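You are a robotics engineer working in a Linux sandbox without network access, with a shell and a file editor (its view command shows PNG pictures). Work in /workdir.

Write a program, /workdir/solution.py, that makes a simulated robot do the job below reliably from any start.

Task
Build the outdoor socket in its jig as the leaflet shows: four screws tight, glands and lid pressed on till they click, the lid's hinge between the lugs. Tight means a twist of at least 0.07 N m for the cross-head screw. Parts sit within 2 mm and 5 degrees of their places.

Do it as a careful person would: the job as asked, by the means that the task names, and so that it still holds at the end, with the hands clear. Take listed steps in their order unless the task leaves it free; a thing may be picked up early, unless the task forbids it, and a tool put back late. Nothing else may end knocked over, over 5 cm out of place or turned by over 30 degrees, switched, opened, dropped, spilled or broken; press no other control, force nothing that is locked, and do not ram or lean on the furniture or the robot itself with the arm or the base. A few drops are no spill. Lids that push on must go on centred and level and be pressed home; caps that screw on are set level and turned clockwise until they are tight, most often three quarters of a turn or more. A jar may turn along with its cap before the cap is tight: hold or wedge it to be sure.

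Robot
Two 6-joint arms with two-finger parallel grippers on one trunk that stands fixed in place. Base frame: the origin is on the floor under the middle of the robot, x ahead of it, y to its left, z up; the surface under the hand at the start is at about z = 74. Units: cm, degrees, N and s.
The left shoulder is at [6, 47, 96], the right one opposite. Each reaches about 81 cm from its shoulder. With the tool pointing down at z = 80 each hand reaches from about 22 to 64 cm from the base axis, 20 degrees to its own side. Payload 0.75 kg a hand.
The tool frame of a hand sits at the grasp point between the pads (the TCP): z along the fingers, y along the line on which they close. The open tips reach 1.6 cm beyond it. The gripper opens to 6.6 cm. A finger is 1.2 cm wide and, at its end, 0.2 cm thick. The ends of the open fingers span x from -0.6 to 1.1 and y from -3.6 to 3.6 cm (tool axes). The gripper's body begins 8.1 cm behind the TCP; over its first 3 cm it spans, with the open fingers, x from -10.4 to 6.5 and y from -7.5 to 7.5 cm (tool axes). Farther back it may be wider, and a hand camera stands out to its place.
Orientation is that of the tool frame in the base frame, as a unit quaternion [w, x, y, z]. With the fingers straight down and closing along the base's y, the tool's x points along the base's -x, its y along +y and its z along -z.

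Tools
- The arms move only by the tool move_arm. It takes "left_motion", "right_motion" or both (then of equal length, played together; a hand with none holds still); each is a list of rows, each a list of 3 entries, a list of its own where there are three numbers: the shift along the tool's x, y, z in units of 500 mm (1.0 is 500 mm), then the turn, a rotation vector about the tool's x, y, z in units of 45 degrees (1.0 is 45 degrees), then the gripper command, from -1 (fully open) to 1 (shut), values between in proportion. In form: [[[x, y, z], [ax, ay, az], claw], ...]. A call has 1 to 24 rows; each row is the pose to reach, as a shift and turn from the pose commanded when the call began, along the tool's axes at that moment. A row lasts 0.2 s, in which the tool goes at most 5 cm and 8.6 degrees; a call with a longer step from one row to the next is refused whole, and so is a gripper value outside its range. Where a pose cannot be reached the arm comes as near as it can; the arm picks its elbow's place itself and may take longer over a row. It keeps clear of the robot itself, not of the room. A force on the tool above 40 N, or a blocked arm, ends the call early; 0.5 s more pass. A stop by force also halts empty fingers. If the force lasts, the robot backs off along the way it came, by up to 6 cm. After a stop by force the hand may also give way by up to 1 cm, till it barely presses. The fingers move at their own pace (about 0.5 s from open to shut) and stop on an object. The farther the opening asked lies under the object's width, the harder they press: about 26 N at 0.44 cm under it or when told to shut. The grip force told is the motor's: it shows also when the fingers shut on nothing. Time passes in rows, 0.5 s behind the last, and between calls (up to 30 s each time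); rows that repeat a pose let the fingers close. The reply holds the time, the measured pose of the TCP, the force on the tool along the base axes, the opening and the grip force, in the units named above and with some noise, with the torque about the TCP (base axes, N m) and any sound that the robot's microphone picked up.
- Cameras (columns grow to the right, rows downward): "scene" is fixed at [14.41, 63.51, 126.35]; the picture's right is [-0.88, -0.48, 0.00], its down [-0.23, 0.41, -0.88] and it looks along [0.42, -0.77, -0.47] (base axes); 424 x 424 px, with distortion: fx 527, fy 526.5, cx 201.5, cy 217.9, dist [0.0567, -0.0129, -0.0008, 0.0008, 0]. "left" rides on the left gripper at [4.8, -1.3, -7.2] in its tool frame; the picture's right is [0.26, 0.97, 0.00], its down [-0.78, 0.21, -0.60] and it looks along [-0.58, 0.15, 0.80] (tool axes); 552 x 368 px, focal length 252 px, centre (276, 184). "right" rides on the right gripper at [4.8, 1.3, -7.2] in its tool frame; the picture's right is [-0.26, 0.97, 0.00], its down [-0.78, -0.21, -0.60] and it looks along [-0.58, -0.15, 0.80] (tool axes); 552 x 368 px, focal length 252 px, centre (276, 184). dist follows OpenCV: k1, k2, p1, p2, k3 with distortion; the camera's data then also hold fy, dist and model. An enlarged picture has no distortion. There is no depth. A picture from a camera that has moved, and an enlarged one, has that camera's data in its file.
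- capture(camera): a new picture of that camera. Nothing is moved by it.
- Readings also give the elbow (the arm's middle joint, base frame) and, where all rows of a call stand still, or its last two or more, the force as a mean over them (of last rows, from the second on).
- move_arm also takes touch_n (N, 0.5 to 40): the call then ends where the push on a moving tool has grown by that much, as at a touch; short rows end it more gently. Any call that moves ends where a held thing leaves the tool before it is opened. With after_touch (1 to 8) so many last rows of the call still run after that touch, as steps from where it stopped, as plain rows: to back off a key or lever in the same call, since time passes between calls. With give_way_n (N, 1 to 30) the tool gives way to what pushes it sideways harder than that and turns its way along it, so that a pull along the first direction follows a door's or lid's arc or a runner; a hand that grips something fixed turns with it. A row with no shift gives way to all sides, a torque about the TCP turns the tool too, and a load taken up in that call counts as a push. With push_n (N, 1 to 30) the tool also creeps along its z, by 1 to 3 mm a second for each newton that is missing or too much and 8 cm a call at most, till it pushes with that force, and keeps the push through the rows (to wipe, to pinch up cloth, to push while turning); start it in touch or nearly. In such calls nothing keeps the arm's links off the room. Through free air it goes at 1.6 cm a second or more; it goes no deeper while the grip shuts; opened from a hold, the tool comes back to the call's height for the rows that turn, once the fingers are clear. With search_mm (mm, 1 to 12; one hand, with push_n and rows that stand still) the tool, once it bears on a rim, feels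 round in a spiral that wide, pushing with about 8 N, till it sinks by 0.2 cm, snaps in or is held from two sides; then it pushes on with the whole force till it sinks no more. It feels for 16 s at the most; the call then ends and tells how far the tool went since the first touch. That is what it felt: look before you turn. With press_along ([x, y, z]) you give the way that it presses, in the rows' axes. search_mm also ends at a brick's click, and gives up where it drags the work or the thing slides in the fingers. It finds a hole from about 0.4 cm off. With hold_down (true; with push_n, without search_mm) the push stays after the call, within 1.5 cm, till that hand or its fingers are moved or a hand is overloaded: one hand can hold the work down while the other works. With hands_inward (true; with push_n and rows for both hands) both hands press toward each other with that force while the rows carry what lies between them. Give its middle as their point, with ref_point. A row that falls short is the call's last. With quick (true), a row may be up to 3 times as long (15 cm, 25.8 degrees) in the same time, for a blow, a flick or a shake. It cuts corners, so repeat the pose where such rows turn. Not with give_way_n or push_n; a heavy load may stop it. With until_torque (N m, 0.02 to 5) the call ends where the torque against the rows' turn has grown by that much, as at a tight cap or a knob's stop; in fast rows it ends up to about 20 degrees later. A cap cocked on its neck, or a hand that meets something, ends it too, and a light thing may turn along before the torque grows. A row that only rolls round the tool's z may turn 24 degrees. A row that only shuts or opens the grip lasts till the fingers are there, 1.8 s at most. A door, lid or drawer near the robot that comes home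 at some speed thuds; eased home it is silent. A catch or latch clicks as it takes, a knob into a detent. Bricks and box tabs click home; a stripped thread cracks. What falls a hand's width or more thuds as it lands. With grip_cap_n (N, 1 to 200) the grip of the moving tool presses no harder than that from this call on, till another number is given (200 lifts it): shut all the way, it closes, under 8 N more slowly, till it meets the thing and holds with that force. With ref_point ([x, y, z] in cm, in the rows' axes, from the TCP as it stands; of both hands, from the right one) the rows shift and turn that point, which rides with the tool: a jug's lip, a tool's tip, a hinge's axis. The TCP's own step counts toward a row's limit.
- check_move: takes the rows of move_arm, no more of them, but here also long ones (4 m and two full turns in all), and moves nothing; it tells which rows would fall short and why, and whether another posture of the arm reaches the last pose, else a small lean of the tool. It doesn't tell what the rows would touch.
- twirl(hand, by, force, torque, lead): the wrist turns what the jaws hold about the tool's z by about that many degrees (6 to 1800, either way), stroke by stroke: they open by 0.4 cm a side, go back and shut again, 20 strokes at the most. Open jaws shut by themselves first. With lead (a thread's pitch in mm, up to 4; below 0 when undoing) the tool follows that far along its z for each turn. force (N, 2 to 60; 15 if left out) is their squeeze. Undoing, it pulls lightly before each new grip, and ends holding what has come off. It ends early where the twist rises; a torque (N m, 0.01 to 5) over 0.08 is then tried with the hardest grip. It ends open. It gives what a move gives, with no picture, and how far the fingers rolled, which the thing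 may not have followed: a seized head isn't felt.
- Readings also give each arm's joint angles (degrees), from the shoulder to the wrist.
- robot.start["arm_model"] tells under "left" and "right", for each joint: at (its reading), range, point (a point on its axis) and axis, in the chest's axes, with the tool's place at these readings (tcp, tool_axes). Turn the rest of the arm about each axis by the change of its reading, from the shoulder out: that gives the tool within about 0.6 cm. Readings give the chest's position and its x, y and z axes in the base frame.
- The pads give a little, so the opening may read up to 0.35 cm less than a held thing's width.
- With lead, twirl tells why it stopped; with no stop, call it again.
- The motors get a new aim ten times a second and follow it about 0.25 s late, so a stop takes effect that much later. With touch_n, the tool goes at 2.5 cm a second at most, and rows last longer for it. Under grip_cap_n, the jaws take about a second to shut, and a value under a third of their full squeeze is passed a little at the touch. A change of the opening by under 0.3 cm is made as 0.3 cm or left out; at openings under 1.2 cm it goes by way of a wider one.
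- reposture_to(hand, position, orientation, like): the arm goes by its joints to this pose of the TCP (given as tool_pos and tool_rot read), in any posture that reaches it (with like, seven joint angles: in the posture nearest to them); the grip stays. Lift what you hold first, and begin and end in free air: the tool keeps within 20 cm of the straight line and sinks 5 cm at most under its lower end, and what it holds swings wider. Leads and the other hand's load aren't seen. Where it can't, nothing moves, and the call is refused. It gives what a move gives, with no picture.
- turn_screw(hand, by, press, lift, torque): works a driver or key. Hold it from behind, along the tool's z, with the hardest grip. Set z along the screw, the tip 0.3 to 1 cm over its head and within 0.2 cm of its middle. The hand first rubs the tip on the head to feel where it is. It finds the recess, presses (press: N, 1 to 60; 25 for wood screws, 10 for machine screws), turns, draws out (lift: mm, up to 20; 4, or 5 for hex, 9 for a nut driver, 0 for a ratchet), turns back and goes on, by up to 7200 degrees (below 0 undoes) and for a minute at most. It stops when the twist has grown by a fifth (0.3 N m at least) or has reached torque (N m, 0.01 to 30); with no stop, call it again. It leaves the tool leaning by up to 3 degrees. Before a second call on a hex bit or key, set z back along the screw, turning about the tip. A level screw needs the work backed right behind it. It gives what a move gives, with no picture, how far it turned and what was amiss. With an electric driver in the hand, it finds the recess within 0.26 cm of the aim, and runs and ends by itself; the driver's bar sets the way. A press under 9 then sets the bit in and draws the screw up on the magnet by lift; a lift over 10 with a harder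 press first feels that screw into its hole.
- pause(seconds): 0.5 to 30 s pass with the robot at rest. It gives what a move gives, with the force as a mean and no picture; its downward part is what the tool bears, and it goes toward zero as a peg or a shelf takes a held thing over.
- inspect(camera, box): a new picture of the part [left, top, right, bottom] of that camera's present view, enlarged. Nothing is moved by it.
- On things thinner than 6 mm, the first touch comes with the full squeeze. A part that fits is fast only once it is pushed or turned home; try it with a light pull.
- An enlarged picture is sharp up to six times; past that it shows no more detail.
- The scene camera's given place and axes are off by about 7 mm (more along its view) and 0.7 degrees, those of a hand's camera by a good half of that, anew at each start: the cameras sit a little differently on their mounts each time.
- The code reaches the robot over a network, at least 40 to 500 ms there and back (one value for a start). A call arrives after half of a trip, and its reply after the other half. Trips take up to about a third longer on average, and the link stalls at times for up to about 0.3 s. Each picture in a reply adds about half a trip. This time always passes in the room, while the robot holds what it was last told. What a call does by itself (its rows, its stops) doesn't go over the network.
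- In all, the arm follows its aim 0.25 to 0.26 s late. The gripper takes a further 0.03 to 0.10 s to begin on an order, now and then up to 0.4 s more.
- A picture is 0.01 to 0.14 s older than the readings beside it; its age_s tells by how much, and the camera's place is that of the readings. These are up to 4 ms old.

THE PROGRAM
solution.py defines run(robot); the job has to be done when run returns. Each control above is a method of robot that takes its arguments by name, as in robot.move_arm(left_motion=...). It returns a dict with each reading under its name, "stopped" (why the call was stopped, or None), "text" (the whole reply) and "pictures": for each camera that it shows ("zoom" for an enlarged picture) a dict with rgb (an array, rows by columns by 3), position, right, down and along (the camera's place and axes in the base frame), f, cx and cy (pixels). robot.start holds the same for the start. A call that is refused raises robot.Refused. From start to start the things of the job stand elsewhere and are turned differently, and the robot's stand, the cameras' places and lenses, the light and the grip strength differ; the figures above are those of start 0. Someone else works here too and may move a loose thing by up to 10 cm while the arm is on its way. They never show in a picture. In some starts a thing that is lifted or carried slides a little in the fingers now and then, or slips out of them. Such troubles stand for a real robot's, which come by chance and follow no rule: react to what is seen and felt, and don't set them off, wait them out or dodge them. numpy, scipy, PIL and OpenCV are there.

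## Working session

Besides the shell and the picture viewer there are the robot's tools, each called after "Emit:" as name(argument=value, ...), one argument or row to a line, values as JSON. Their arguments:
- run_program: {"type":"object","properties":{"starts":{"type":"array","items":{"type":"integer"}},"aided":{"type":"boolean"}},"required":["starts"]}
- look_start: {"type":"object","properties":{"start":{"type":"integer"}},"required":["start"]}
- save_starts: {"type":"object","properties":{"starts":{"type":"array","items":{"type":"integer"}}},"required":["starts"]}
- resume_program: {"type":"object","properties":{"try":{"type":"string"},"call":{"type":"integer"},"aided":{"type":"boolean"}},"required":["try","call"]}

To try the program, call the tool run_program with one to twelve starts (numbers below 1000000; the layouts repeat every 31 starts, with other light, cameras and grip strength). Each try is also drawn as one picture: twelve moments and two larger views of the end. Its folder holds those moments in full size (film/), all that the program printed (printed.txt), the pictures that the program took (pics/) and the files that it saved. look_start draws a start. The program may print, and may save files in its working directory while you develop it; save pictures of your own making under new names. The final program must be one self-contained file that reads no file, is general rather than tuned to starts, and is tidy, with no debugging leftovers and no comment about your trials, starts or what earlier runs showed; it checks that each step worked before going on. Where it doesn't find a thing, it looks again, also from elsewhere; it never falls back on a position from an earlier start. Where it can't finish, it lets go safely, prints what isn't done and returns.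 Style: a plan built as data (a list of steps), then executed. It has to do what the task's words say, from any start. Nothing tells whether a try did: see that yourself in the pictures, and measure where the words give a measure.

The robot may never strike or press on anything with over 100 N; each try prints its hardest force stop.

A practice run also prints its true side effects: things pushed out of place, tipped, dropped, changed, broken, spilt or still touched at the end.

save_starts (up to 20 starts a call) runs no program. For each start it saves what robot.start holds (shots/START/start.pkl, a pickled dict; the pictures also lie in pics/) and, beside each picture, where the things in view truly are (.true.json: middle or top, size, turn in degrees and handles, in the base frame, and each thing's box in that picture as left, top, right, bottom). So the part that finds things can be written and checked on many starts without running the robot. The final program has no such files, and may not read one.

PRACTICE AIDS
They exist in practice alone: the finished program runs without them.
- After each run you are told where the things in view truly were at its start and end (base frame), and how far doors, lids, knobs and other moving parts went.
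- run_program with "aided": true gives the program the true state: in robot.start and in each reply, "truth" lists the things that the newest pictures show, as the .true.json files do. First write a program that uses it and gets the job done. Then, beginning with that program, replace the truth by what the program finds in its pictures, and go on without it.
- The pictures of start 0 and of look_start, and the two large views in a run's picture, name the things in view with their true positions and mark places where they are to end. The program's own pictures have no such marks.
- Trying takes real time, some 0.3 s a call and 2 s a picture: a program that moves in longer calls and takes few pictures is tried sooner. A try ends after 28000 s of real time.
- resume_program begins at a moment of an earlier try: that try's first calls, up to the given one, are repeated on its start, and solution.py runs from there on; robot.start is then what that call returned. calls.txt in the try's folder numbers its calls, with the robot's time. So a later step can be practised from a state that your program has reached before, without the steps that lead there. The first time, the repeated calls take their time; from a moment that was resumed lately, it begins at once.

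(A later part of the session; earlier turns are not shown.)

```bash
cd /workdir && cat src/60_cell.py src/70_eyes.py
```

```text
# ---------------------------------------------------------------- the bench

LEANS = (0, 8, 15, 22, 29, 36, 44, 52)


class Thing:
    """Something on the bench.  `height` is that of its origin where it is first found.

    It looks the same again after a turn by `period`; 0 stands for any turn.
    `tumbles` are the turns into the poses in which it may lie after a fall.
    """

    def __init__(self, name, shape, height, colour=None, period=360, tumbles=()):
        self.name, self.shape, self.height = name, shape, height
        self.colour, self.period = colour, period
        self.radius = norm(shape.points - shape.centre, axis=1).max()
        self.T = self.last_seen = None
        self.fixed = self.fallen = False
        self.pad, self.focus = 0.0, shape.points
        self.hold([])
        self.skin = np.vstack([np.linspace(s.a, s.b, 9).reshape(-1, 3) for s in shape.solids])
        self.spots = self.skin[np.unique((self.skin / min(1.5, self.radius / 2)).round(), axis=0, return_index=True)[1]]
        self.rests = [pose(-np.r_[R[:2] @ shape.centre, (shape.points @ R[2]).min()], R) for R in map(rot, tumbles)]

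    @property
    def middle(self):
        return apply(self.T, self.shape.centre)

    @property
    def up(self):
        """The vertical in the thing's own axes."""
        return self.T[2, :3]

    @property
    def tumbled(self):
        return self.up[2] < 0.9

    @property
    def heights(self):
        return apply(self.T, self.shape.points)[:, 2]

    def spun(self, T, angles):
        """The pose T turned about the vertical through the thing's middle."""
        return [T @ pose(self.shape.centre, rot(T[2, :3] * a)) @ pose(-self.shape.centre) for a in angles]

    def facings(self, T, step):
        """The pose T turned about the vertical in all the ways that look different."""
        return self.spun(T, np.arange(0, (self.period or 1) if abs(T[2, 2]) > 0.9 else 360, step))

    def hold(self, pairs):
        """Notes the things that come with this one, each with its place; it is known by their looks too."""
        self.holds = pairs
        self.look = Shape(self.shape.solids + [s.moved(place) for t, place in pairs for s in t.shape.solids],
                          self.shape.marks + [m.moved(place) for t, place in pairs for m in t.shape.marks])

    def put(self, T):
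        """Notes where the thing lies, and with it all that comes with it."""
        self.T = T
        for thing, place in self.holds:
            thing.T = None if T is None else T @ place

    def lose(self, fallen=False):
        self.last_seen, self.fixed = np.r_[self.middle[:2], TABLE + 1], False
        self.fallen |= fallen and bool(self.rests)
        self.put(None)


class Grip:
    """A way to hold a part: the fingers' ends meet it at height z, `ahead` and `aside` of its axis.

    The fingers come with `opening`.  At the seat they let go with `loose`, from `drop` above it.
    In a `rough` grip the part may turn till it is `least` wide.
    """

    def __init__(self, width, opening, z, heading, lean, flipped, ahead, aside, cost):
        R = pointing(heading, lean) @ rot(Z * 180 * flipped)
        self.T = pose(rot(Z * heading) @ (ahead, aside, z) - R @ TIP, R)
        self.width, self.opening, self.lean, self.flipped = width, opening, lean, flipped
        self.loose, self.drop, self.drop_cost = opening, 0.0, 0.0
        self.least, self.rough = max(width - 0.5, width / 2), False
        self.cost = cost + lean / 60 + 0.12 * ahead


def grips(width, opening, z, headings, leans, aheads=(0,), asides=(0,), plain=0.0, cost=0.0):
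    """All of these grips.  `plain` is the further cost of a hand whose camera is on the robot's side."""
    return [Grip(width, opening, z, heading, lean, flipped, ahead, aside, cost + (not flipped) * plain)
            for heading in headings for lean in leans for flipped in (True, False) for ahead in aheads
            for aside in asides if ahead <= lean / 9]


def past(solids, ways):
    """The grips whose fingers keep off these solids of the part while they shut."""
    shape = Shape(solids)
    return [g for g in ways if all(shape.distance(apply(g.T, hand_cloud(opening, 1)[:, :3])).min() > 0.3
                                   for opening in (g.width, (g.width + g.opening) / 2, g.opening))]


class Part(Thing):
    """A part of the socket.  `seat` is its place in the jig; it comes there along its axis from `lift` away.

    `waist` is the height on its axis about which it may be pinched from any side.
    """

    def __init__(self, name, shape, height, colour, period, tumbles, seat, lift, ways, waist, squeeze=200, gap=0.15):
        super().__init__(name, shape, height, colour, period, tumbles)
        self.seat, self.lift, self.grips, self.waist, self.squeeze, self.gap = seat, lift, ways, waist, squeeze, gap
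        self.round = shape in (GLAND, SCREW)
        self.chance = np.random.default_rng(0)

    def alike(self, T):
        """The poses that are as good as T."""
        return [T @ turned(Z * a) for a in np.arange(0, 360, 7.5 if self.round else self.period)]

    def ease(self, play, drops=(0.0,), gap=0.12, cost=0.0):
        """Has the fingers open by no more than `play` at the seat, and stop where they are still `gap` off the box."""
        for grip in self.grips:
            grip.loose = grip.width + play
            cloud = apply(grip.T, np.vstack([hand_cloud(w, 1)[:, :3] for w in (grip.width, grip.loose)]))
            grip.drop = next((d for d in drops if BOX.distance(apply(self.seat, cloud + Z * d)).min() > gap), drops[-1])
            grip.drop_cost = cost * (grip.drop ** 2 - drops[0] ** 2)

    def pinches(self):
        """Grips on whatever stands out most as the part lies now.  They only serve to move it."""
        if self.waist is None:
            return []
        axis = min(self.T[:3, :3].T, key=lambda a: abs(a[2]))
        frame = inv(self.T) @ flat(*apply(self.T, Z * self.waist), math.degrees(math.atan2(axis[1], axis[0])))
        points, found = apply(inv(frame), self.skin), []
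        for lean, flipped in itertools.product(LEANS[::2] + LEANS[-1:], (True, False)):
            z, ahead, sides = max(points[:, 2].min() + 0.1 + lean / 130, -0.15), min(lean / 80, 0.4), []
            for heading in range(0, 360, 15):
                x, y, depth = apply(inv(Grip(0, 0, z, heading, lean, flipped, ahead, 0, 0).T), points).T
                back = TIP[2] - depth
                caught = (back > -0.08) & (x > -0.25 - 0.36 * back) & (x < 1.0 + 0.205 * back)
                sides.append([(y * s * (-1) ** flipped - 0.1 * np.maximum(back, 0))[caught].max() for s in (1, -1)])
            widths = np.sum(sides, 1)
            for k in np.nonzero(widths < OPEN - 0.55)[0]:
                grip = Grip(widths[k], min(widths[k] + 1.2, OPEN), z, 15 * k, lean, flipped, ahead, (sides[k][0] - sides[k][1]) / 2, 1)
                grip.T = frame @ grip.T
                grip.rough = bool(k % 6 or widths[k] > min(widths[k - 1], widths[k + 1]) + 0.05)
                if grip.rough or self.round:
                    grip.least = max(widths.min() - 1.5, 0.3)
                    grip.cost += grip.rough + 0.7 * (widths[k] - widths.min())
                grip.cost += self.chance.uniform(0, 0.5)       # so that another one gets its turn if this one fails
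                found.append(grip)
        return found


@functools.lru_cache(maxsize=32)
def hand_cloud(opening, sign):
    """Balls (x, y, z, radius) that cover the gripper, in the tool's frame."""
    balls = []
    for back in np.r_[0:4.6:0.3, 5, 5.8, 7]:
        xs = np.linspace(max(-0.11 - 0.36 * back, -2.8), 0.86 + 0.205 * back + 0.8 * (back > 4.6), 3)
        ys = np.linspace(min(0.1 * back, 0.6), min(0.23 + 0.432 * back, 2.7), 2 + (back > 1.5))
        balls += [(x, s * (opening / 2 + y), 1.6 - back, 0) for x in xs for s in (-1, 1) for y in ys]
    balls += [(x, y, z, 0.8) for x in (-1.6, 2.4) for y in np.linspace(-7, 7, 11) for z in (-7.4, -8.8)]
    balls += [(x, y, z, 1.0) for x, z in ((-6, -8.9), (-7.9, -8.9), (-9.7, -8.9), (-10.6, -10.6), (-10, -12.8), (-7, -12.8))
              for y in (-2, 0, 2)]
    balls += [(-1, 0, z, 4.2) for z in (-11.5, -14.5, -17.5, -20)] + [(5, 1.3 * sign, -7.7, 2.0)]
    return np.array(balls)


class Bench:
    """The two arms among the things, and how they get about without touching any."""

    def __init__(self, robot):
        self.robot = robot
        self.left, self.right = self.arms = Arm(robot, 'left'), Arm(robot, 'right')
        sides, around = (0, 90, 180, 270), range(0, 360, 10)
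        faces = [0 * X, 90 * X, 90 * Y, 180 * X]
        self.jig = Thing('jig', JIG, PLATE, 'dark', 90)
        self.stand = Thing('stand', STAND, TABLE + 1.3, 'brown')
        self.driver = Thing('electric driver', DRIVER, TABLE + 0.6, 'blue')
        self.driver.pad, self.driver.focus = 0.4, DRIVER.points[DRIVER.points[:, 2] < 12]
        self.block = Thing('tool block', BLOCK, TABLE + 7)
        self.bore = Thing('hole in the tool block', BORE, TABLE + 7, period=0)
        self.rest = Thing('gasket rest', REST, TABLE + 1.3)
        self.rest.pad = 0.15
        self.box = Part('box', BOX, TABLE, 'white', 180, faces, np.eye(4), 7.2,
                        grips(6.0, OPEN, 3.9, sides, LEANS, (0, 0.8), plain=0.6) +
                        grips(6.0, OPEN, 4.3, sides, (29, 33, 36, 40), (0.8, 1.2), plain=0.6, cost=0.5), 3.8, gap=0.1)
        self.strip = Part('terminal strip', STRIP, TABLE, 'white', 180, faces, pose(Z * 0.3), 6.5,
                          grips(1.5, 2.8, 1.17, (0, 180), LEANS + (12, 18, 25), (0, 0.7, 1.0, 1.3), plain=0.3) +
                          grips(3.4, 4.6, 0.6, (90, 270), LEANS), 0.9, gap=0.0)
        nut = [g for z, cost in ((0.6, 0), (0.72, 0.6), (0.84, 1.6))
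               for g in grips(2.28, 3.0, z, (0,), (30, 37, 44, 51, 58, 64), (0.13,), cost=cost)]
        self.glands = [Part(side + ' gland', GLAND, TABLE + 1.3, 'white', 60, faces[:2] + faces[3:],
                            pose((0, 3 * s, GLAND_HEIGHT), rot(X * -90 * s)), 2.2, nut, 0.6, gap=0.05)
                       for side, s in (('right', -1), ('left', 1))]
        self.gasket = Part('gasket', GASKET, TABLE + 1.3, 'dark', 90, faces[:1], pose(Z * BOX_HEIGHT), 2.5,
                           grips(0.42, 1.5, -0.15, sides, LEANS, asides=(-2.8, 2.8), plain=0.3), None, 10)
        self.insert = Part('insert', INSERT, TABLE + 2.9, 'blue', 360, [0 * X, 71 * X, -71 * X, 71 * Y, -71 * Y, 180 * X],
                           pose(Z * (BOX_HEIGHT + 0.2)), 4.8,
                           past(INSERT.solids[3:], grips(4.62, 5.8, 0.75, around, LEANS, plain=0.3)), 1.0)
        self.lid = Part('lid', LID, TABLE, 'blue', 360, faces[::3], pose(Z * FLANGE), 3.0,
                        past(LID.solids[1:], grips(5.3, OPEN, 0.35, around, LEANS, plain=0.3)), 0.55, gap=0.0)
        head = [g for z, cost in ((-0.4, 0), (-0.3, 0.8)) for g in grips(0.9, 1.6, z, (0,), LEANS[1:], cost=cost) if not g.flipped]
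        self.screws = [Part('screw %d' % (k + 1), SCREW, TABLE + 2.2, 'white', 0, [82.4 * X, 180 * X],
                            pose((HOLE * sx, HOLE * sy, FLANGE + 0.8)), 2.6, head, -0.3, 12, gap=0.02)
                       for k, (sx, sy) in enumerate([(1, 1), (1, -1), (-1, 1), (-1, -1)])]
        self.strip.ease(0.45, np.arange(0.65, 4, 0.05), 0.1, cost=2)
        self.gasket.ease(1.0, np.arange(0.2, 1, 0.05), cost=8)
        self.glands[0].ease(0.35)
        self.screws[0].ease(0.4, (0.4,))
        self.stand.hold([(t, pose(p)) for t, p in zip(self.glands + self.screws, GLAND_PLACES + SCREW_PLACES)])
        self.driver.hold([(self.block, pose(Z * BORE_DEPTH))])
        self.bore.holds = [(self.block, np.eye(4))]
        self.gasket.hold([(self.rest, np.eye(4))])
        self.things = [self.jig, self.stand, self.driver, self.box, self.insert, self.lid, self.gasket, self.strip,
                       *self.glands, *self.screws, self.block, self.rest]

    def other(self, arm):
        return self.left if arm is self.right else self.right

    def placed(self, *but):
        """The things that are known to lie somewhere."""
        return [t for t in self.things if t.T is not None and t not in but and all(t is not arm.held for arm in self.arms)]

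    @staticmethod
    def balls(arm, q, opening, carried=True):
        T = arm.tool(q)
        elbow, wrist = arm.links(q)[1][2:4] + arm.shift
        cloud = hand_cloud(round(opening, 1), arm.sign)
        parts = [np.c_[apply(T, cloud[:, :3]), cloud[:, 3]], np.c_[np.linspace(wrist, elbow, 7)[1:], np.full(6, 4.5)]]
        if carried and arm.held:
            parts.append(np.c_[apply(T @ arm.grip, arm.held.spots), np.full(len(arm.held.spots), 0.3)])
        return np.vstack(parts)

    @staticmethod
    def room(balls, obstacles, tips=True):
        """The least gap between the balls and the table, the back of the bench, the trunk or an obstacle."""
        P, r = balls[:, :3], balls[:, 3]
        low = P[:, 2] - TABLE - r + (not tips) * (r == 0) * 5
        back, trunk = BACK + 0.3 * (P[:, 2] - TABLE) - P[:, 0] - r, (P[:, ::2] - TRUNK).max(1) - r
        gap = min(low.min(), back.min(), trunk.min(), 5.0)
        for thing in obstacles:
            near = norm(P - thing.middle, axis=1) < thing.radius + thing.pad + r + max(gap, 0)
            if near.any():
                gap = min(gap, (thing.shape.distance(apply(inv(thing.T), P[near])) - r[near]).min() - thing.pad)
        return gap

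    def crowding(self, arm, path, margin, limit):
        """By how much the arm comes nearer to anything than `margin` (less at both ends); counted up to `limit`."""
        obstacles = self.placed()
        other = self.other(arm)
        theirs = cKDTree(self.balls(other, other.q, other.width)[:, :3])

        def gap(q):
            balls = self.balls(arm, q, arm.width)
            return min(self.room(balls, obstacles), (theirs.query(balls[::4, :3])[0] - balls[::4, 3]).min() - 6)

        ends = [(q, gap(q)) for q in (path[0], path[-1])]
        worst = 0.0
        for q in path[1:-1:3] + path[2:-1:3] + path[3:-1:3]:
            worst = max(worst, min([margin] + [g - 0.25 + 0.08 * np.abs(q - end).max() for end, g in ends]) - gap(q))
            if worst > limit:
                break
        return worst

    @staticmethod
    def leg(start, end):
        """Joint angles from one posture to another.  The forearm does not roll while the wrist is nearly straight."""
        count = int(np.abs((end - start) * (1, 1, 0.7, 0.4, 0.4, 0.3)).max() / 1.6) + 1
        path = np.linspace(start, end, count + 1)[1:]
        share = np.cumsum(np.clip(np.abs(path[:, 4]) - 12, 0.01, 12))
        path[:, 3::2] = start[3::2] + np.outer(share / share[-1], (end - start)[3::2])
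        return list(path)

    def paths(self, arm, goal, margin):
        """Paths of joint angles to a posture: those with room to spare, and after them the least narrow ones."""
        narrow, limit = [], 0.5
        for route in self.routes(arm, goal):
< truncated lines 275-370 >
...fit.score, untwist(inv(arm.camera) @ inv(fit.T)))  # DEV
            if fit.score > 0.95 - 0.04 * k and norm(rotvec(fit.T @ arm.camera)) < 2:
                arm.camera = inv(fit.T)
                return
        raise Trouble('the %s fingers do not show clearly' % arm.side)

    def snap(self, arm, points=None, margin=0.5):
        """A new picture, enlarged on these points."""
        box = np.r_[0, 0, arm.lens.size]
        if points is not None:
            C = apply(inv(arm.T @ arm.camera), points)
            u = np.clip(arm.lens.pixels(C), 0, arm.lens.size)
            half = (u.max(0) - u.min(0)) / 2 + margin * arm.lens.f / max(C[:, 2].mean(), 3)
            half = np.clip((half / arm.lens.size).max(), 1 / 12, 0.5) * arm.lens.size
            middle = np.clip((u.max(0) + u.min(0)) / 2, half, arm.lens.size - half)
            box = np.r_[middle - half, middle + half]
        return Picture(self.robot.inspect(camera=arm.side, box=[int(round(v)) for v in box])['pictures']['zoom'])

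    def around(self, arm, thing, T):
        """The shapes that may hide a thing at T or lie behind it, in the camera's frame."""
        view = inv(arm.T @ arm.camera)
        shapes = [(make_fingers(round(arm.width, 2)), inv(arm.camera))]
        sight = apply(view @ T, thing.shape.centre)
        things = [(t, t.T) for t in self.placed(*(t for t, _ in thing.holds))]
        for t, place in things + [(a.held, a.T @ a.grip) for a in self.arms if a.held]:
            centre = apply(view @ place, t.shape.centre)
            spans = np.degrees(t.radius / norm(centre) + thing.radius / norm(sight))
            if t is not thing and angle_between(centre, sight) < 1.2 * spans:
                shapes.append((t.shape, view @ place))
        return shapes

    def match(self, arm, pic, thing, guesses, reach, prior):
        """The pose within `reach` of one of the guesses that suits the picture best, in the camera's frame."""
        view = inv(arm.T @ arm.camera)
        scale = pic.f / max(apply(view @ guesses[0], thing.shape.centre)[2], 3)
        grain = float(np.clip(0.03 * thing.radius * scale, 1, 6))
        fine = max(0.028 * scale, 1.2)
        others = self.around(arm, thing, guesses[0])
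        starts = [(view @ T, view @ T) for T in guesses]
        width = max(0.6 * reach * scale, 2)
        if width > 2.5 * grain or len(guesses) > 3:
            starts = sweep(pic, thing.look, [T for T, _ in starts], reach * scale, others, grain, keep=3)
            width = 2.2 * grain
        widths = np.geomspace(width, max(0.6 * grain, 1), 3)
        fits = [(refine(pic, thing.look, T, others, prior, mean, widths), mean) for T, mean in starts]
        if not fits:
            return Fit(view @ guesses[0])
        best, mean = max(fits, key=lambda f: f[0].score * f[0].count / (f[0].count + 15))
        best = refine(pic, thing.look, best.T, others, prior, mean, (max(0.35 * grain, fine), fine), spacing=3)
        if len(guesses) > 1 and best.score > 0.4:
            quarters = [best.T @ turned(Z * a) for a in range(0, thing.period, 90)]
            best = max([refine(pic, thing.look, T, others, prior, T, (2 * fine, fine), 3) for T in quarters],
                       key=lambda f: f.evidence, default=best)
        whole = pic.pixels(apply(best.T, thing.spots))
        hidden = cast(others, pic.rays(whole))[0] < apply(best.T, thing.shape.centre)[2] - thing.radius
        best.shown = np.mean(pic.holds(whole) & ~hidden)
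        return best

    @staticmethod
    def anchor(arm, thing, fit):
        """Corrects the hand's pose by a thing whose height and tilt are known, and a loose thing's pose by it."""
        def seen():
            return arm.T @ arm.camera @ fit.T

        arm.sighted = arm.q
        if thing.fixed:
            arm.tilt = thing.T[:3, :3] @ seen()[:3, :3].T @ arm.tilt
            arm.shift = arm.shift + (thing.T - seen())[:3, 3]
            if fit.score > 0.75 and fit.count > 200:
                arm.trusted = arm.shift, arm.tilt
        else:
            share = np.clip(10 * thing.radius / norm(fit.T[:3, 3]) - 0.6, 0, 1) * (not thing.tumbled)
            arm.tilt = rot(share * rotvec(swing(seen()[:3, :3] @ thing.up, Z))) @ arm.tilt
            arm.shift = arm.shift + Z * (thing.T - seen())[2, 3]
            thing.put(levelled(seen(), thing.up))

    def locate(self, arm, thing, slack=0.0, turn=0.0, sure=SURE):
        """Looks at a thing that should lie within `slack` cm and `turn` degrees of where it is thought to."""
        cm, degrees = arm.doubt()
        reach = 2 * cm + slack + np.radians(degrees) * norm(thing.middle - arm.T[:3, 3])
        pic = self.snap(arm, apply(thing.T, thing.look.points), reach + 0.2)
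        dot = not thing.period and abs(thing.up[2]) > 0.9          # it shows neither a turn nor its distance
        yaws = [0] if dot else np.arange(-(turn // 8), turn // 8 + 1) * 8
        prior = spread(reach / 2, 0.02 if dot else reach / 2, degrees, degrees + turn / 2, thing.up)
        fit = self.match(arm, pic, thing, thing.spun(thing.T, yaws), reach, prior)
        found = fit.score > (0.4 if dot else sure) and fit.count > (20 if dot else 40)
        if found and dot:
            thing.put(pose(self.on_ray(arm, fit.T[:3, 3], thing.T[2, 3]), thing.T))
        elif found:
            self.anchor(arm, thing, fit)
        return found

    @staticmethod
    def on_ray(arm, sight, height):
        """The point at that height which the camera sees in this direction of its own."""
        eye = arm.T @ arm.camera
        sight = eye[:3, :3] @ sight
        return eye[:3, 3] + sight * (height - eye[2, 3]) / sight[2]

    def lay(self, arm, thing, fit, rest):
        """Notes that a thing lies where it is seen, at the height and the tilt of the pose `rest`."""
        body = thing.shape.solids[0].points.mean(0)
        place = self.on_ray(arm, apply(fit.T, body), apply(rest, body)[2])
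        thing.put(levelled(pose(place, arm.T @ arm.camera @ fit.T), rest[2, :3]) @ pose(-body))

    def regard(self, arm, slack=0.1, turn=1.0):
        """Looks how the part lies in the fingers."""
        thing, T = arm.held, arm.T @ arm.grip
        pic = self.snap(arm, apply(T, thing.focus), 0.7)
        fit = self.match(arm, pic, thing, [T], 2 * slack, spread(slack, slack, turn, turn))
        if fit.score < SURE + 0.05:
            moved = self.match(arm, pic, thing, [T], 0.8, spread(0.4, 0.4, 8, 8))
            if moved.evidence > fit.evidence + 0.08 * fit.count:
                fit = moved
        found = fit.score > SURE and fit.count > 40
        if found:
            arm.grip = arm.camera @ fit.T
        return found

    def ground(self, places, thing):
        """The height at which a thing would come to lie at each of these places."""
        eye = np.array([45, 0, 1000.0])
        below = [(t.shape, pose(-eye) @ t.T) for t in (self.jig, self.stand, self.block, self.box, self.insert)
                 if t in self.placed(thing)]
        return eye[2] + (TABLE - eye[2]) * np.minimum(cast(below, at_height(places, TABLE) - eye)[0], 1)

    def spots(self, arm, pic, thing):
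        """Places on the bench where the picture has a patch of the thing's colour and size."""
        view, cell = inv(arm.T @ arm.camera), 0.5
        grid = np.stack(np.meshgrid(np.arange(20, BACK, cell), np.arange(-44, 44, cell), indexing='ij'), -1)

        def pixels(z):
            return pic.pixels(apply(view, np.dstack([grid, np.broadcast_to(z, grid.shape[:2])])))

        rays = pic.rays(np.mgrid[2:pic.size[1]:4, 2:pic.size[0]:4].reshape(2, -1).T[:, ::-1])
        _, material, owner = cast([(make_fingers(round(arm.width, 2)), inv(arm.camera))] +
                                  [(t.shape, view @ t.T) for t in self.placed(thing) if t.colour], rays)
        hidden = (owner >= 0) & ~np.isin(material, [MATERIAL[m] for m in CONTRASTS[thing.colour] if thing.fallen])
        hidden = cv2.dilate(hidden.reshape((pic.size[1] + 1) // 4, -1).astype(np.uint8), np.ones((3, 3)))
        hidden = cv2.resize(hidden, tuple(pic.size), interpolation=cv2.INTER_NEAREST) > 0
        u = pixels(TABLE)
        u = u[pic.holds(u)].astype(int)
        u = u[~hidden[u[:, 1], u[:, 0]]]
        if len(u) < 50:
            return []
        mask = colour_masks(pic.smooth, (u[:, 1], u[:, 0]))[thing.colour] & ~hidden
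        if thing.fallen:
            body, base = apply(thing.rests[0], thing.shape.points), self.ground(grid.reshape(-1, 2), thing)
        else:
            body, base = thing.shape.solids[0].points, np.full(grid.size // 2, thing.height)
        base = base.reshape(grid.shape[:2])
        u = pixels(base + body[:, 2].mean()).astype(np.float32)
        top = cv2.remap(mask.astype(np.float32), u[..., 0], u[..., 1], cv2.INTER_LINEAR)
        size = np.sqrt(np.prod(np.ptp(body[:, :2], axis=0))) / cell
        top = cv2.morphologyEx(top, cv2.MORPH_CLOSE, np.ones((int(min(size, 10)) | 1,) * 2), borderValue=0)
        patch = cv2.GaussianBlur(top, (0, 0), 0.35 * size) - 0.8 * cv2.GaussianBlur(top, (0, 0), 0.9 * size)
        if thing.fallen:
            patch /= 1 + (norm(grid - thing.last_seen[:2], axis=2) / 25) ** 2
        found = []
        while len(found) < 5 and patch.max() > (0.05 if thing.fallen else 0.09):
            best = np.unravel_index(patch.argmax(), patch.shape)
            patch[norm(grid - grid[best], axis=2) < max(size * cell, 2)] = 0
            found.append(flat(*grid[best], base[best]))
        return found

    def likely(self, arm, pic, thing):
        """Poses at which a wide picture may show the thing, the best first."""
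        fits = [self.match(arm, pic, thing, thing.facings(T, 12), 1 + 0.4 * thing.radius, spread(3, 1.5, 3, 10))
                for T in self.spots(arm, pic, thing)]
        fits = sorted((f for f in fits if f.shown > 0.6 and f.score > 0.4), key=lambda f: -f.score)
        return [arm.T @ arm.camera @ f.T for f in fits[:2]]

    def discover(self, arm, pic, thing, exact):
        """Looks for a thing in a wide picture, and makes sure of it in an enlarged one.  `exact`: the hand's pose is."""
        for T in self.likely(arm, pic, thing):
            close = self.snap(arm, apply(T, thing.shape.points), 1.2)
            fit = self.match(arm, close, thing, thing.facings(T, 10), 1.0, spread(3, 3, 1 + arm.doubt()[1], 10))
            seen = arm.T @ arm.camera @ fit.T
            upright = angle_between(seen[:3, 2], Z) < 10 and abs(seen[2, 3] - thing.height) < 3.5
            if fit.score > SURE and fit.shown > 0.6 and upright:
                fit.T = fit.T @ turned(Z * (wrap(yaw_of(seen), thing.period) - yaw_of(seen)))
                thing.T = pose(Z * thing.height)
                if exact:
                    self.lay(arm, thing, fit, thing.T)
                else:
                    self.anchor(arm, thing, fit)
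                return True
        return False

    def recover(self, arm, pic, thing):
        """Looks for a thing that may have fallen on any of its sides, and on top of something."""
        for T in self.spots(arm, pic, thing):
            reach = 1 + 0.3 * thing.radius
            close = self.snap(arm, apply(T, prism(ring(thing.radius, 8), 0, thing.radius)), reach)
            fits = [(self.match(arm, close, thing, thing.facings(T @ rest, 12), reach,
                                spread(2, 1, 1 + arm.doubt()[1] / 2, 10, rest[2, :3])), rest) for rest in thing.rests]
            fit, rest = max(fits, key=lambda f: f[0].evidence)
            if fit.score > SURE and fit.shown > 0.6 and fit.count > 40:
                thing.T = seen = arm.T @ arm.camera @ fit.T
                rest = max(thing.alike(rest), key=lambda alike: alike[2, :3] @ seen[2, :3])
                height = min(TABLE, *self.ground(thing.middle[None, :2], thing), key=lambda z: abs(z + rest[2, 3] - seen[2, 3]))
                self.lay(arm, thing, fit, pose(Z * height) @ rest)
                return True
        return False

    def viewpoints(self, point, distance):
        """Arms with postures from which their cameras look down on a point from different sides, the steepest first."""
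        found, best = [], []
        for arm, (lean, flipped), heading in itertools.product(self.arms, STARES, range(-60, 91, 30)):
            R = pointing(heading * arm.sign, lean) @ rot(Z * 180 * flipped)
            sight = R @ arm.camera[:3, :3] @ unit(np.array([0, -0.25, 1]))
            q = arm.solve(pose(point - distance * sight - R @ arm.camera[:3, 3], R), spare=5)
            if q is not None and not arm.held and self.room(self.balls(arm, q, OPEN), self.placed()) > 2.5:
                found.append((angle_between(sight, -Z) + 0.1 * arm.apart(q, arm.q), sight, arm, q))
        for view in sorted(found, key=lambda f: f[0]):
            if all(angle_between(view[1], other[1]) > 20 for other in best):
                best.append(view)
        return [view[2:] for view in best[:2]]

    def search(self, things):
        """Looks over the bench from one place after another, first where they were last, till all of these things are found."""
        lost = [t for t in things if t.T is None]
        views = [view for t in lost if t.last_seen is not None for view in self.viewpoints(t.last_seen, 26)]
        views += [(getattr(self, side), pose(position, pointing(heading, lean))) for side, position, heading, lean in LOOKOUTS]
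        for arm, place in views:
            if all(t.T is not None for t in things):
                return
            if not arm.held and arm.claw > -1:
                arm.jaws(OPEN)
            self.travel(arm, place)
            pic = self.snap(arm)
            exact = self.jig.fixed and self.in_view(arm, self.jig, arm.T) > 0.45 and self.locate(arm, self.jig, sure=0.55)
            for thing in (t for t in things if t.T is None):
                if thing.fallen:
                    self.recover(arm, pic, thing)
                elif self.discover(arm, pic, thing, exact) and thing is self.jig:
                    self.square_up(arm)
                    exact = True
        lost = [t.name for t in things if t.T is None]
        if lost:
            raise Trouble('could not find the ' + ', the '.join(lost))

    def square_up(self, arm):
        """Takes the jig, which is bolted square to the bench, as the measure of all directions."""
        turn = rot(Z * -wrap(yaw_of(self.jig.T), 90))
        arm.tilt = turn @ arm.tilt
        self.jig.T = pose(arm.T[:3, 3] + turn @ (self.jig.T - arm.T)[:3, 3])
        self.jig.fixed = True

    @staticmethod
    def in_view(arm, thing, tool):
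        """The share of a thing that the camera sees past the fingers and what they hold, with the tool at that pose."""
        points = apply(inv(tool @ arm.camera) @ thing.T, thing.spots)
        shapes = [(make_fingers(round(arm.width, 2)), inv(arm.camera))]
        shapes += [(arm.held.shape, inv(arm.camera) @ arm.grip)] if arm.held else []
        return np.mean(arm.lens.holds(arm.lens.pixels(points)) & (cast(shapes, points)[2] < 0))
```

```bash
cd /workdir && cat src/80_hands.py src/83_driver.py
```

```text
# ---------------------------------------------------------------- picking up and setting down

RELAYS = [(x, y) for x in (29, 32, 35, 38, 41, 44) for y in range(-18, 19, 3)]


class Hands(Eyes):
    """Picks parts up, and passes them from hand to hand or from grip to grip by way of the table."""

    def risk(self, arm, part, grip, T, obstacles, seated=False):
        """How awkward it is for an arm to hold a part at T, coming from above or along the seat's axis; inf if it cannot."""
        tool = T @ grip.T
        if tool[2, 2] > -0.15:
            return np.inf
        drop, lift, opening = (T[:3, 2] * grip.drop, T[:3, 2] * part.lift, grip.loose) if seated else (0, Z * 3, grip.opening)
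        q = arm.solve(pose(drop) @ tool, spare=2.5)
        above = None if q is None else arm.solve(pose(lift) @ tool, q, spare=2.5)
        if above is None or np.abs(above - q).max() > 45:
            return np.inf
        balls = np.vstack([self.balls(arm, p, opening, False) for p in (q, above)])
        tips, body = (self.room(balls[which], obstacles, False) for which in (balls[:, 3] == 0, balls[:, 3] > 0))
        if tips < part.gap or body < 0 or balls[:, 2].min() < TABLE - 0.1 and part is not self.gasket:
            return np.inf
        cramp = min(arm.leeway(q), arm.leeway(above), 15)
        straight = min(abs(q[4]), abs(above[4]))
        near = 0.3 / (min(tips, 2) - part.gap + 0.2) + 1 / (min(body, 2.5) + 0.3) - 0.35
        near += 2.5 * max(1.5 - self.room(balls[balls[:, 3] > 0], [t for t in obstacles if t is self.driver]), 0)
        stretch = max(45 - q[2], 0) / 20 + 250 / min(q[2], above[2]) ** 2
        return near + 3 / cramp + max(20 - straight, 0) / 10 + grip.cost / 2 + seated * (stretch + grip.drop_cost)

    def choices(self, part, ways, poses, seated=False):
        """For each arm and grip that can hold the part in one of these poses: the least risk, and that pose."""
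        obstacles, found = self.placed(part), {}
        for arm in self.arms:
            with arm.as_at_jig() if seated else contextlib.nullcontext():
                for grip, T in itertools.product(ways, poses):
                    risk = self.risk(arm, part, grip, T, obstacles, seated)
                    if risk < found.get((arm, grip), (np.inf,))[0]:
                        found[arm, grip] = risk, T
        return found

    def relays(self, part, rests, away=0.0):
        """Poses on the table at free places that both hands reach, at least so far from where the part is."""
        def space(place):
            ball = np.array([[*place, TABLE + 5, 0]])
            return min([6.0] + [t.shape.distance(apply(inv(t.T), ball[:, :3] - Z * h))[0] - part.radius
                                for t in self.placed(part) for h in (4.5, 2)])

        def rank(place):
            far = max(norm(arm.shoulder[:2] - place) for arm in self.arms)
            return max(far - 56, 0) + 2 * (6 - space(place)) + 0.05 * norm(part.T[:2, 3] - place)

        best = []
        for place in sorted(RELAYS, key=rank):
            if space(place) > 1.5 and norm(part.T[:2, 3] - place) > away and all(norm(np.subtract(place, p)) > 5 for p in best):
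                best.append(place)
        return [T for place in best[:4] for rest in rests
                for T in part.facings(flat(*place, TABLE) @ rest, 60 if part.round and rest[2, 2] > 0.9 else 15)]

    def first_move(self, part, starts, ends, relays):
        """The arm, the grip, the poses between which to move the part, and whether that is one of the ends and no relay."""
        def cheapest(options, poses, bound):
            """The best of these ways to hold the part that also works in one of the poses."""
            found = (bound,)
            for (arm, grip), (risk, T) in options:
                for place in poses if risk + grip.cost / 2 + 0.35 < found[0] else ():
                    if not grip.rough or place[2, :3] @ T[2, :3] > 0.95:
                        found = min(found, (risk + self.risk(arm, part, grip, place, obstacles), arm, grip, T, place),
                                    key=lambda f: f[0])
            return found

        obstacles = self.placed(part)
        best = min(((risk + ends[key][0], *key, T, ends[key][1], True) for key, (risk, T) in starts.items() if key in ends),
                   key=lambda move: move[0], default=(np.inf,))
        starts, ends = (sorted(options.items(), key=lambda option: option[1][0]) for options in (starts, ends))
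        for relay in relays if starts and ends else ():
            poses = part.alike(relay)[::2 if part.round else 1]
            onward = cheapest(ends, poses, best[0] - starts[0][1][0] - 0.5)
            there = cheapest(starts, poses, best[0] - onward[0] - 0.2) if len(onward) > 1 else ()
            if len(there) > 1:
                best = (there[0] + onward[0] + 0.2, *there[1:], False)
        return best[1:]

    def plan(self, part, aside=False):
        """The next move with a part: the arm, the grip, the pose to bring it to, and whether that is its seat.

        None if there is no way.  With `aside` the part is only to be put elsewhere on the table.
        """
        pinches = part.pinches()
        starts = {**self.choices(part, part.grips, part.alike(part.T)), **self.choices(part, pinches, [part.T])}
        ends = self.choices(part, part.grips, part.alike(self.jig.T @ part.seat)[:None if part.round else 1], True)
        upright = [rest for rest in part.rests if rest[2, 2] > 0.9]
        same = [max(part.rests, key=lambda rest: max(T[2, :3] @ part.up for T in part.alike(rest)))] * bool(part.tumbled)
        better = [rest for rest in part.rests if 0.5 < rest[2, 2] - part.up[2] < 1.6]
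        if aside:
            ends = {(arm, copy.copy(grip)): end for (arm, grip), end in ends.items()}
        move = self.first_move(part, starts, ends, self.relays(part, upright + same, 12 * aside))
        seated = bool(move) and move[-1]
        if not move and starts and ends and better:
            ends = self.choices(part, [grip for grip in pinches if not grip.rough],
                                [T for relay in self.relays(part, better)[::2] for T in part.alike(relay)[::1 + 3 * part.round]])
            move = self.first_move(part, starts, ends, self.relays(part, same))
        if not move:
            return None
        arm, grip, start, goal, _ = move
        grip.cost += 0.3                       # so that another one gets its turn if this one fails
        grip = copy.copy(grip)
        grip.T = inv(part.T) @ start @ grip.T
        return arm, grip, goal @ inv(start) @ part.T, seated

    def carrier(self, part):
        """The stand if the part is on it, else the part itself."""
        return self.stand if any(held is part for held, _ in self.stand.holds) else part

    def holder(self, thing):
        return next((arm for arm in self.arms if arm.held is thing), None)

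    def pick(self, arm, part, grip):
        """Takes hold of a part and lifts it.  Gives False if it lies elsewhere than was thought."""
        def above(height):
            """The tool's pose on its way in, where the fingers' ends are so far over the part's top."""
            T = part.T @ grip.T
            return T @ pose(Z * (height + part.heights.max() - apply(T, TIP)[2]) / T[2, 2])

        before, hover = part.T, above(2.5)
        arm.jaws(grip.opening)
        self.travel(arm, hover if arm.solve(hover) is not None else pose(Z * 3) @ part.T @ grip.T)
        carrier = self.carrier(part)
        if not (self.locate(arm, carrier, 1.0, 8) and (carrier is part or self.locate(arm, part, 0.4, 8))):
            carrier.lose()
            return False
        moved = untwist(inv(before) @ part.T)
        if norm(moved[:3]) > 2.5 or norm(moved[3:]) > 20 or self.risk(arm, part, grip, part.T, self.placed(part)) == np.inf:
            return False
        for _ in range(4):
            arm.go(above(0.6), rest=2)
            if not self.locate(arm, part, 0.1):
                return False
            if norm(arm.off(above(0.6))) < 0.3:
                break
        goal = part.T @ grip.T
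        floor = part.heights.min() if part.tumbled else TABLE
        dig = floor - apply(goal, hand_cloud(grip.opening, arm.sign)[:, :3])[:, 2].min()
        if dig > -0.3 * part.tumbled:
            arm.settle(pose(Z * (dig + 0.3)) @ goal, within=0.15, depth=0.15)
            arm.feel(pose(Z * dig) @ goal, -Z, 0.6, step=0.12)
        else:
            arm.settle(goal, goal[:3, 2], within=0.15, depth=0.1, tries=8)
        tool = arm.T
        arm.jaws(0, part.squeeze)
        if not grip.least < arm.width < grip.width + 0.3:
            arm.jaws(grip.opening)
            arm.go(above(2))
            return False
        arm.held, arm.grip, arm.grasped = part, inv(tool) @ part.T, arm.width
        arm.grip[1, 3] = inv(grip.T)[1, 3]
        for thing in self.things:
            thing.hold([h for h in thing.holds if thing is not part and h[0] is not part])
        arm.go(pose(Z * 3) @ arm.T, step=0.6, rest=2)
        arm.lifted = arm.q
        if not grip.rough:
            self.regard(arm, 0.15, 2)
        return True

    def release(self, arm, opening):
        part, arm.held = arm.held, None
        part.T = arm.T @ arm.grip
        arm.jaws(opening)
        return part

    def set_down(self, arm, grip, T):
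        """Sets the held part on the table."""
        part = arm.held
        self.travel(arm, pose(Z * 3) @ T @ inv(arm.grip))
        if not grip.rough:
            self.regard(arm)
        tool = T @ inv(arm.grip)
        arm.go(pose(Z * 1.0) @ tool, step=0.5)
        arm.feel(tool, -Z, 1.2, apply(arm.grip, part.shape.centre))
        arm.push([np.zeros(3)])
        self.release(arm, grip.opening)
        part.T, part.fallen = levelled(pose(np.r_[part.T[:2, 3], T[2, 3]], part.T), T[2, :3]), True
        arm.go(pose(Z * 3.5) @ arm.T, rest=2)
        if not self.locate(arm, part, 0.8, 48 if grip.rough else 8):
            part.lose()

    def put_down(self, arm):
        """Sets the held part on the table in the easiest way that there is."""
        part, grip = arm.held, copy.copy(self.errand[1])
        part.T, grip.T = arm.T @ arm.grip, inv(arm.grip)
        obstacles = self.placed(part)
        poses = [T for relay in self.relays(part, part.rests) for T in part.alike(relay)[::1 + part.round]]
        risks = [self.risk(arm, part, grip, T, obstacles) + 3 * (1 - T[2, 2]) for T in poses]
        if min(risks, default=np.inf) < np.inf:
            self.set_down(arm, grip, poses[np.argmin(risks)])

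# ---------------------------------------------------------------- the electric driver

DRIVER_GRIPS = [Grip(4.2, 6.0, z, heading, 82, True, 0.4, 0, z / 10 + abs(heading) / 5)
                for z in (15.5, 17, 18.5) for heading in (0, -4, 4, -8, 8, -12, 12)]


class Driving(Hands):
    """Works the electric driver.  The hand holds it from the side, so that its camera sees the bit."""

    def comfort(self, arm, poses, opening, obstacles):
        """How much room the joints and the hand have in these tool poses; below 0 if they will not do."""
        q, least = arm.solve(poses[0]), 3.0
        for T in poses:
            q = None if q is None else arm.solve(T, q)
            if q is None:
                return -9.0
            room = self.room(self.balls(arm, q, opening, False), obstacles)
            least = min(least, (arm.leeway(q) - 2) / 4, (abs(q[4]) - 15) / 8, room)
        return least

    def take_driver(self):
        driver = self.driver

        def poses(grip):
            T = driver.T @ grip.T
            return [T, T @ pose(-Z * 7), pose(Z * 8.5) @ T]

        def merit(arm, grip):
            return self.comfort(arm, poses(grip), grip.opening, self.placed(driver)) - grip.cost

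        self.search([driver])
        arm, grip = max(itertools.product(self.arms, DRIVER_GRIPS), key=lambda way: merit(*way))
        arm.jaws(grip.opening)
        self.travel(arm, poses(grip)[1])
        if not self.locate(arm, driver, 1.0, 8):
            driver.lose()
            raise Trouble('the driver is not where it was')
        grip = max(DRIVER_GRIPS, key=lambda grip: merit(arm, grip))
        driver.hold([])
        for back in (5, 3.2):
            arm.go(driver.T @ grip.T @ pose(-Z * back), rest=2)
            self.locate(arm, driver, 0.2)
        T = driver.T @ grip.T
        arm.settle(T, T[:3, 2], within=0.12, depth=0.12)
        tool, self.at_block = arm.T, (arm.shift, arm.tilt)
        arm.jaws(0)
        arm.held, arm.grip, arm.grasped = driver, inv(tool) @ driver.T, arm.width
        arm.go(pose(Z * 8.5) @ tool, step=0.7, rest=2)
        self.regard(arm, 0.3, 5)
        return arm

    def stance(self, arm, tip, stroke=np.zeros(3), headings=range(-80, 81, 10)):
        """The driver's pose with its bit at that point, turned so that the arm has most room there and after a stroke."""
        def merit(T):
            poses = [pose(shift) @ T @ inv(arm.grip) for shift in (Z * 5, Z * 0, stroke)]
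            return self.comfort(arm, poses, arm.width, obstacles) - abs(yaw_of(T) - np.median(headings)) / 200

        obstacles = self.placed()
        return max((flat(*tip, heading) for heading in headings), key=merit)

    @staticmethod
    def behind(part, way):
        """Where the bit comes down to push a part that way."""
        points = apply(part.T, part.shape.points)
        tip = part.middle + way * (((points - part.middle) @ way).min() - 0.8)
        return np.r_[tip[:2], part.heights.min() + min(np.ptp(part.heights) / 5, 0.35)]

    def clearing(self, arm, part):
        """The nearest place where a hand gets at a part from many sides, and to which it can slide straight."""
        def free(shift):
            points = [apply(pose(shift * k) @ part.T, part.spots) + Z * 0.3 for k in np.linspace(0, 1, 10)]
            gaps = [self.room(np.c_[p, np.zeros(len(p))], obstacles, False) for p in points]
            bit = self.behind(part, unit(shift)) + np.outer(np.arange(0.5, 9, 0.5), Z)
            return (all(gap > min(gaps[0] - 0.05 + 0.15 * k, 0.25 if raised else 1.0) for k, gap in enumerate(gaps)) and
                    self.room(np.c_[bit, np.zeros(len(bit))], obstacles) > 0.35)

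        def reached(shift):
            tips = [self.behind(part, unit(shift)) + shift * k for k in (0, 0.5, 1)]
            return any(all(arm.solve(flat(*tip, heading) @ DRIVER_GRIPS[0].T, spare=5) is not None for tip in tips)
                       for heading in range(-80, 81, 10))

        def sides(shift):
            T = flat(*(part.middle + shift)[:2], TABLE + min(np.ptp(part.heights) * 0.8, 3.6))
            return len({heading for heading, grip in probes for arm in self.arms
                        if self.risk(arm, part, grip, T, obstacles) < 1.8})

        obstacles, raised = self.placed(part), part.heights.min() > TABLE + 0.5
        probes = [(heading, grip) for heading in range(-90, 91, 15) for grip in grips(0, OPEN, 0, (heading,), (22, 36, 48))]
        for shift in (np.r_[way, 0] * far for far in range(3, 28, 2) for way in ring(1, 24)):
            if free(shift) and reached(shift) and sides(shift) >= 5:
                return part.middle + shift
        raise Trouble('there is no room to move the %s to' % part.name)

    def rake(self, part):
        """Pushes a part along with the driver's bit, stroke by stroke, to where a hand reaches it."""
        def stroke():
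            way = (goal - part.middle) * (1, 1, 0)
            return self.behind(part, unit(way)), unit(way) * min(norm(way) + 1, 4.2)

        arm = self.holder(self.driver) or self.take_driver()
        goal, part.fallen = self.clearing(arm, part), True
        for _ in range(20):
            if norm((goal - part.middle)[:2]) < 1.5:
                return
            T = self.stance(arm, *stroke())
            self.travel(arm, pose(Z * 3) @ T @ inv(arm.grip), 1.0)
            self.regard(arm)
            before = part.middle
            if not self.locate(arm, part, 1.0, 16):
                raise Trouble('the %s does not show' % part.name)
            goal = goal + part.middle - before
            tip, shift = stroke()
            tool = pose(tip, T) @ inv(arm.grip)
            for step in (Z * 3, Z * 0, shift, shift * 0.85, shift * 0.85 + Z * 3):
                arm.go(pose(step) @ tool, step=0.4)
            part.T = pose(shift * 0.6) @ part.T
            if part.heights.min() > TABLE + 0.5 or not self.locate(arm, part, 2.0, 56):
                part.lose()
                self.search([part])
                if self.plan(part):
                    return
```

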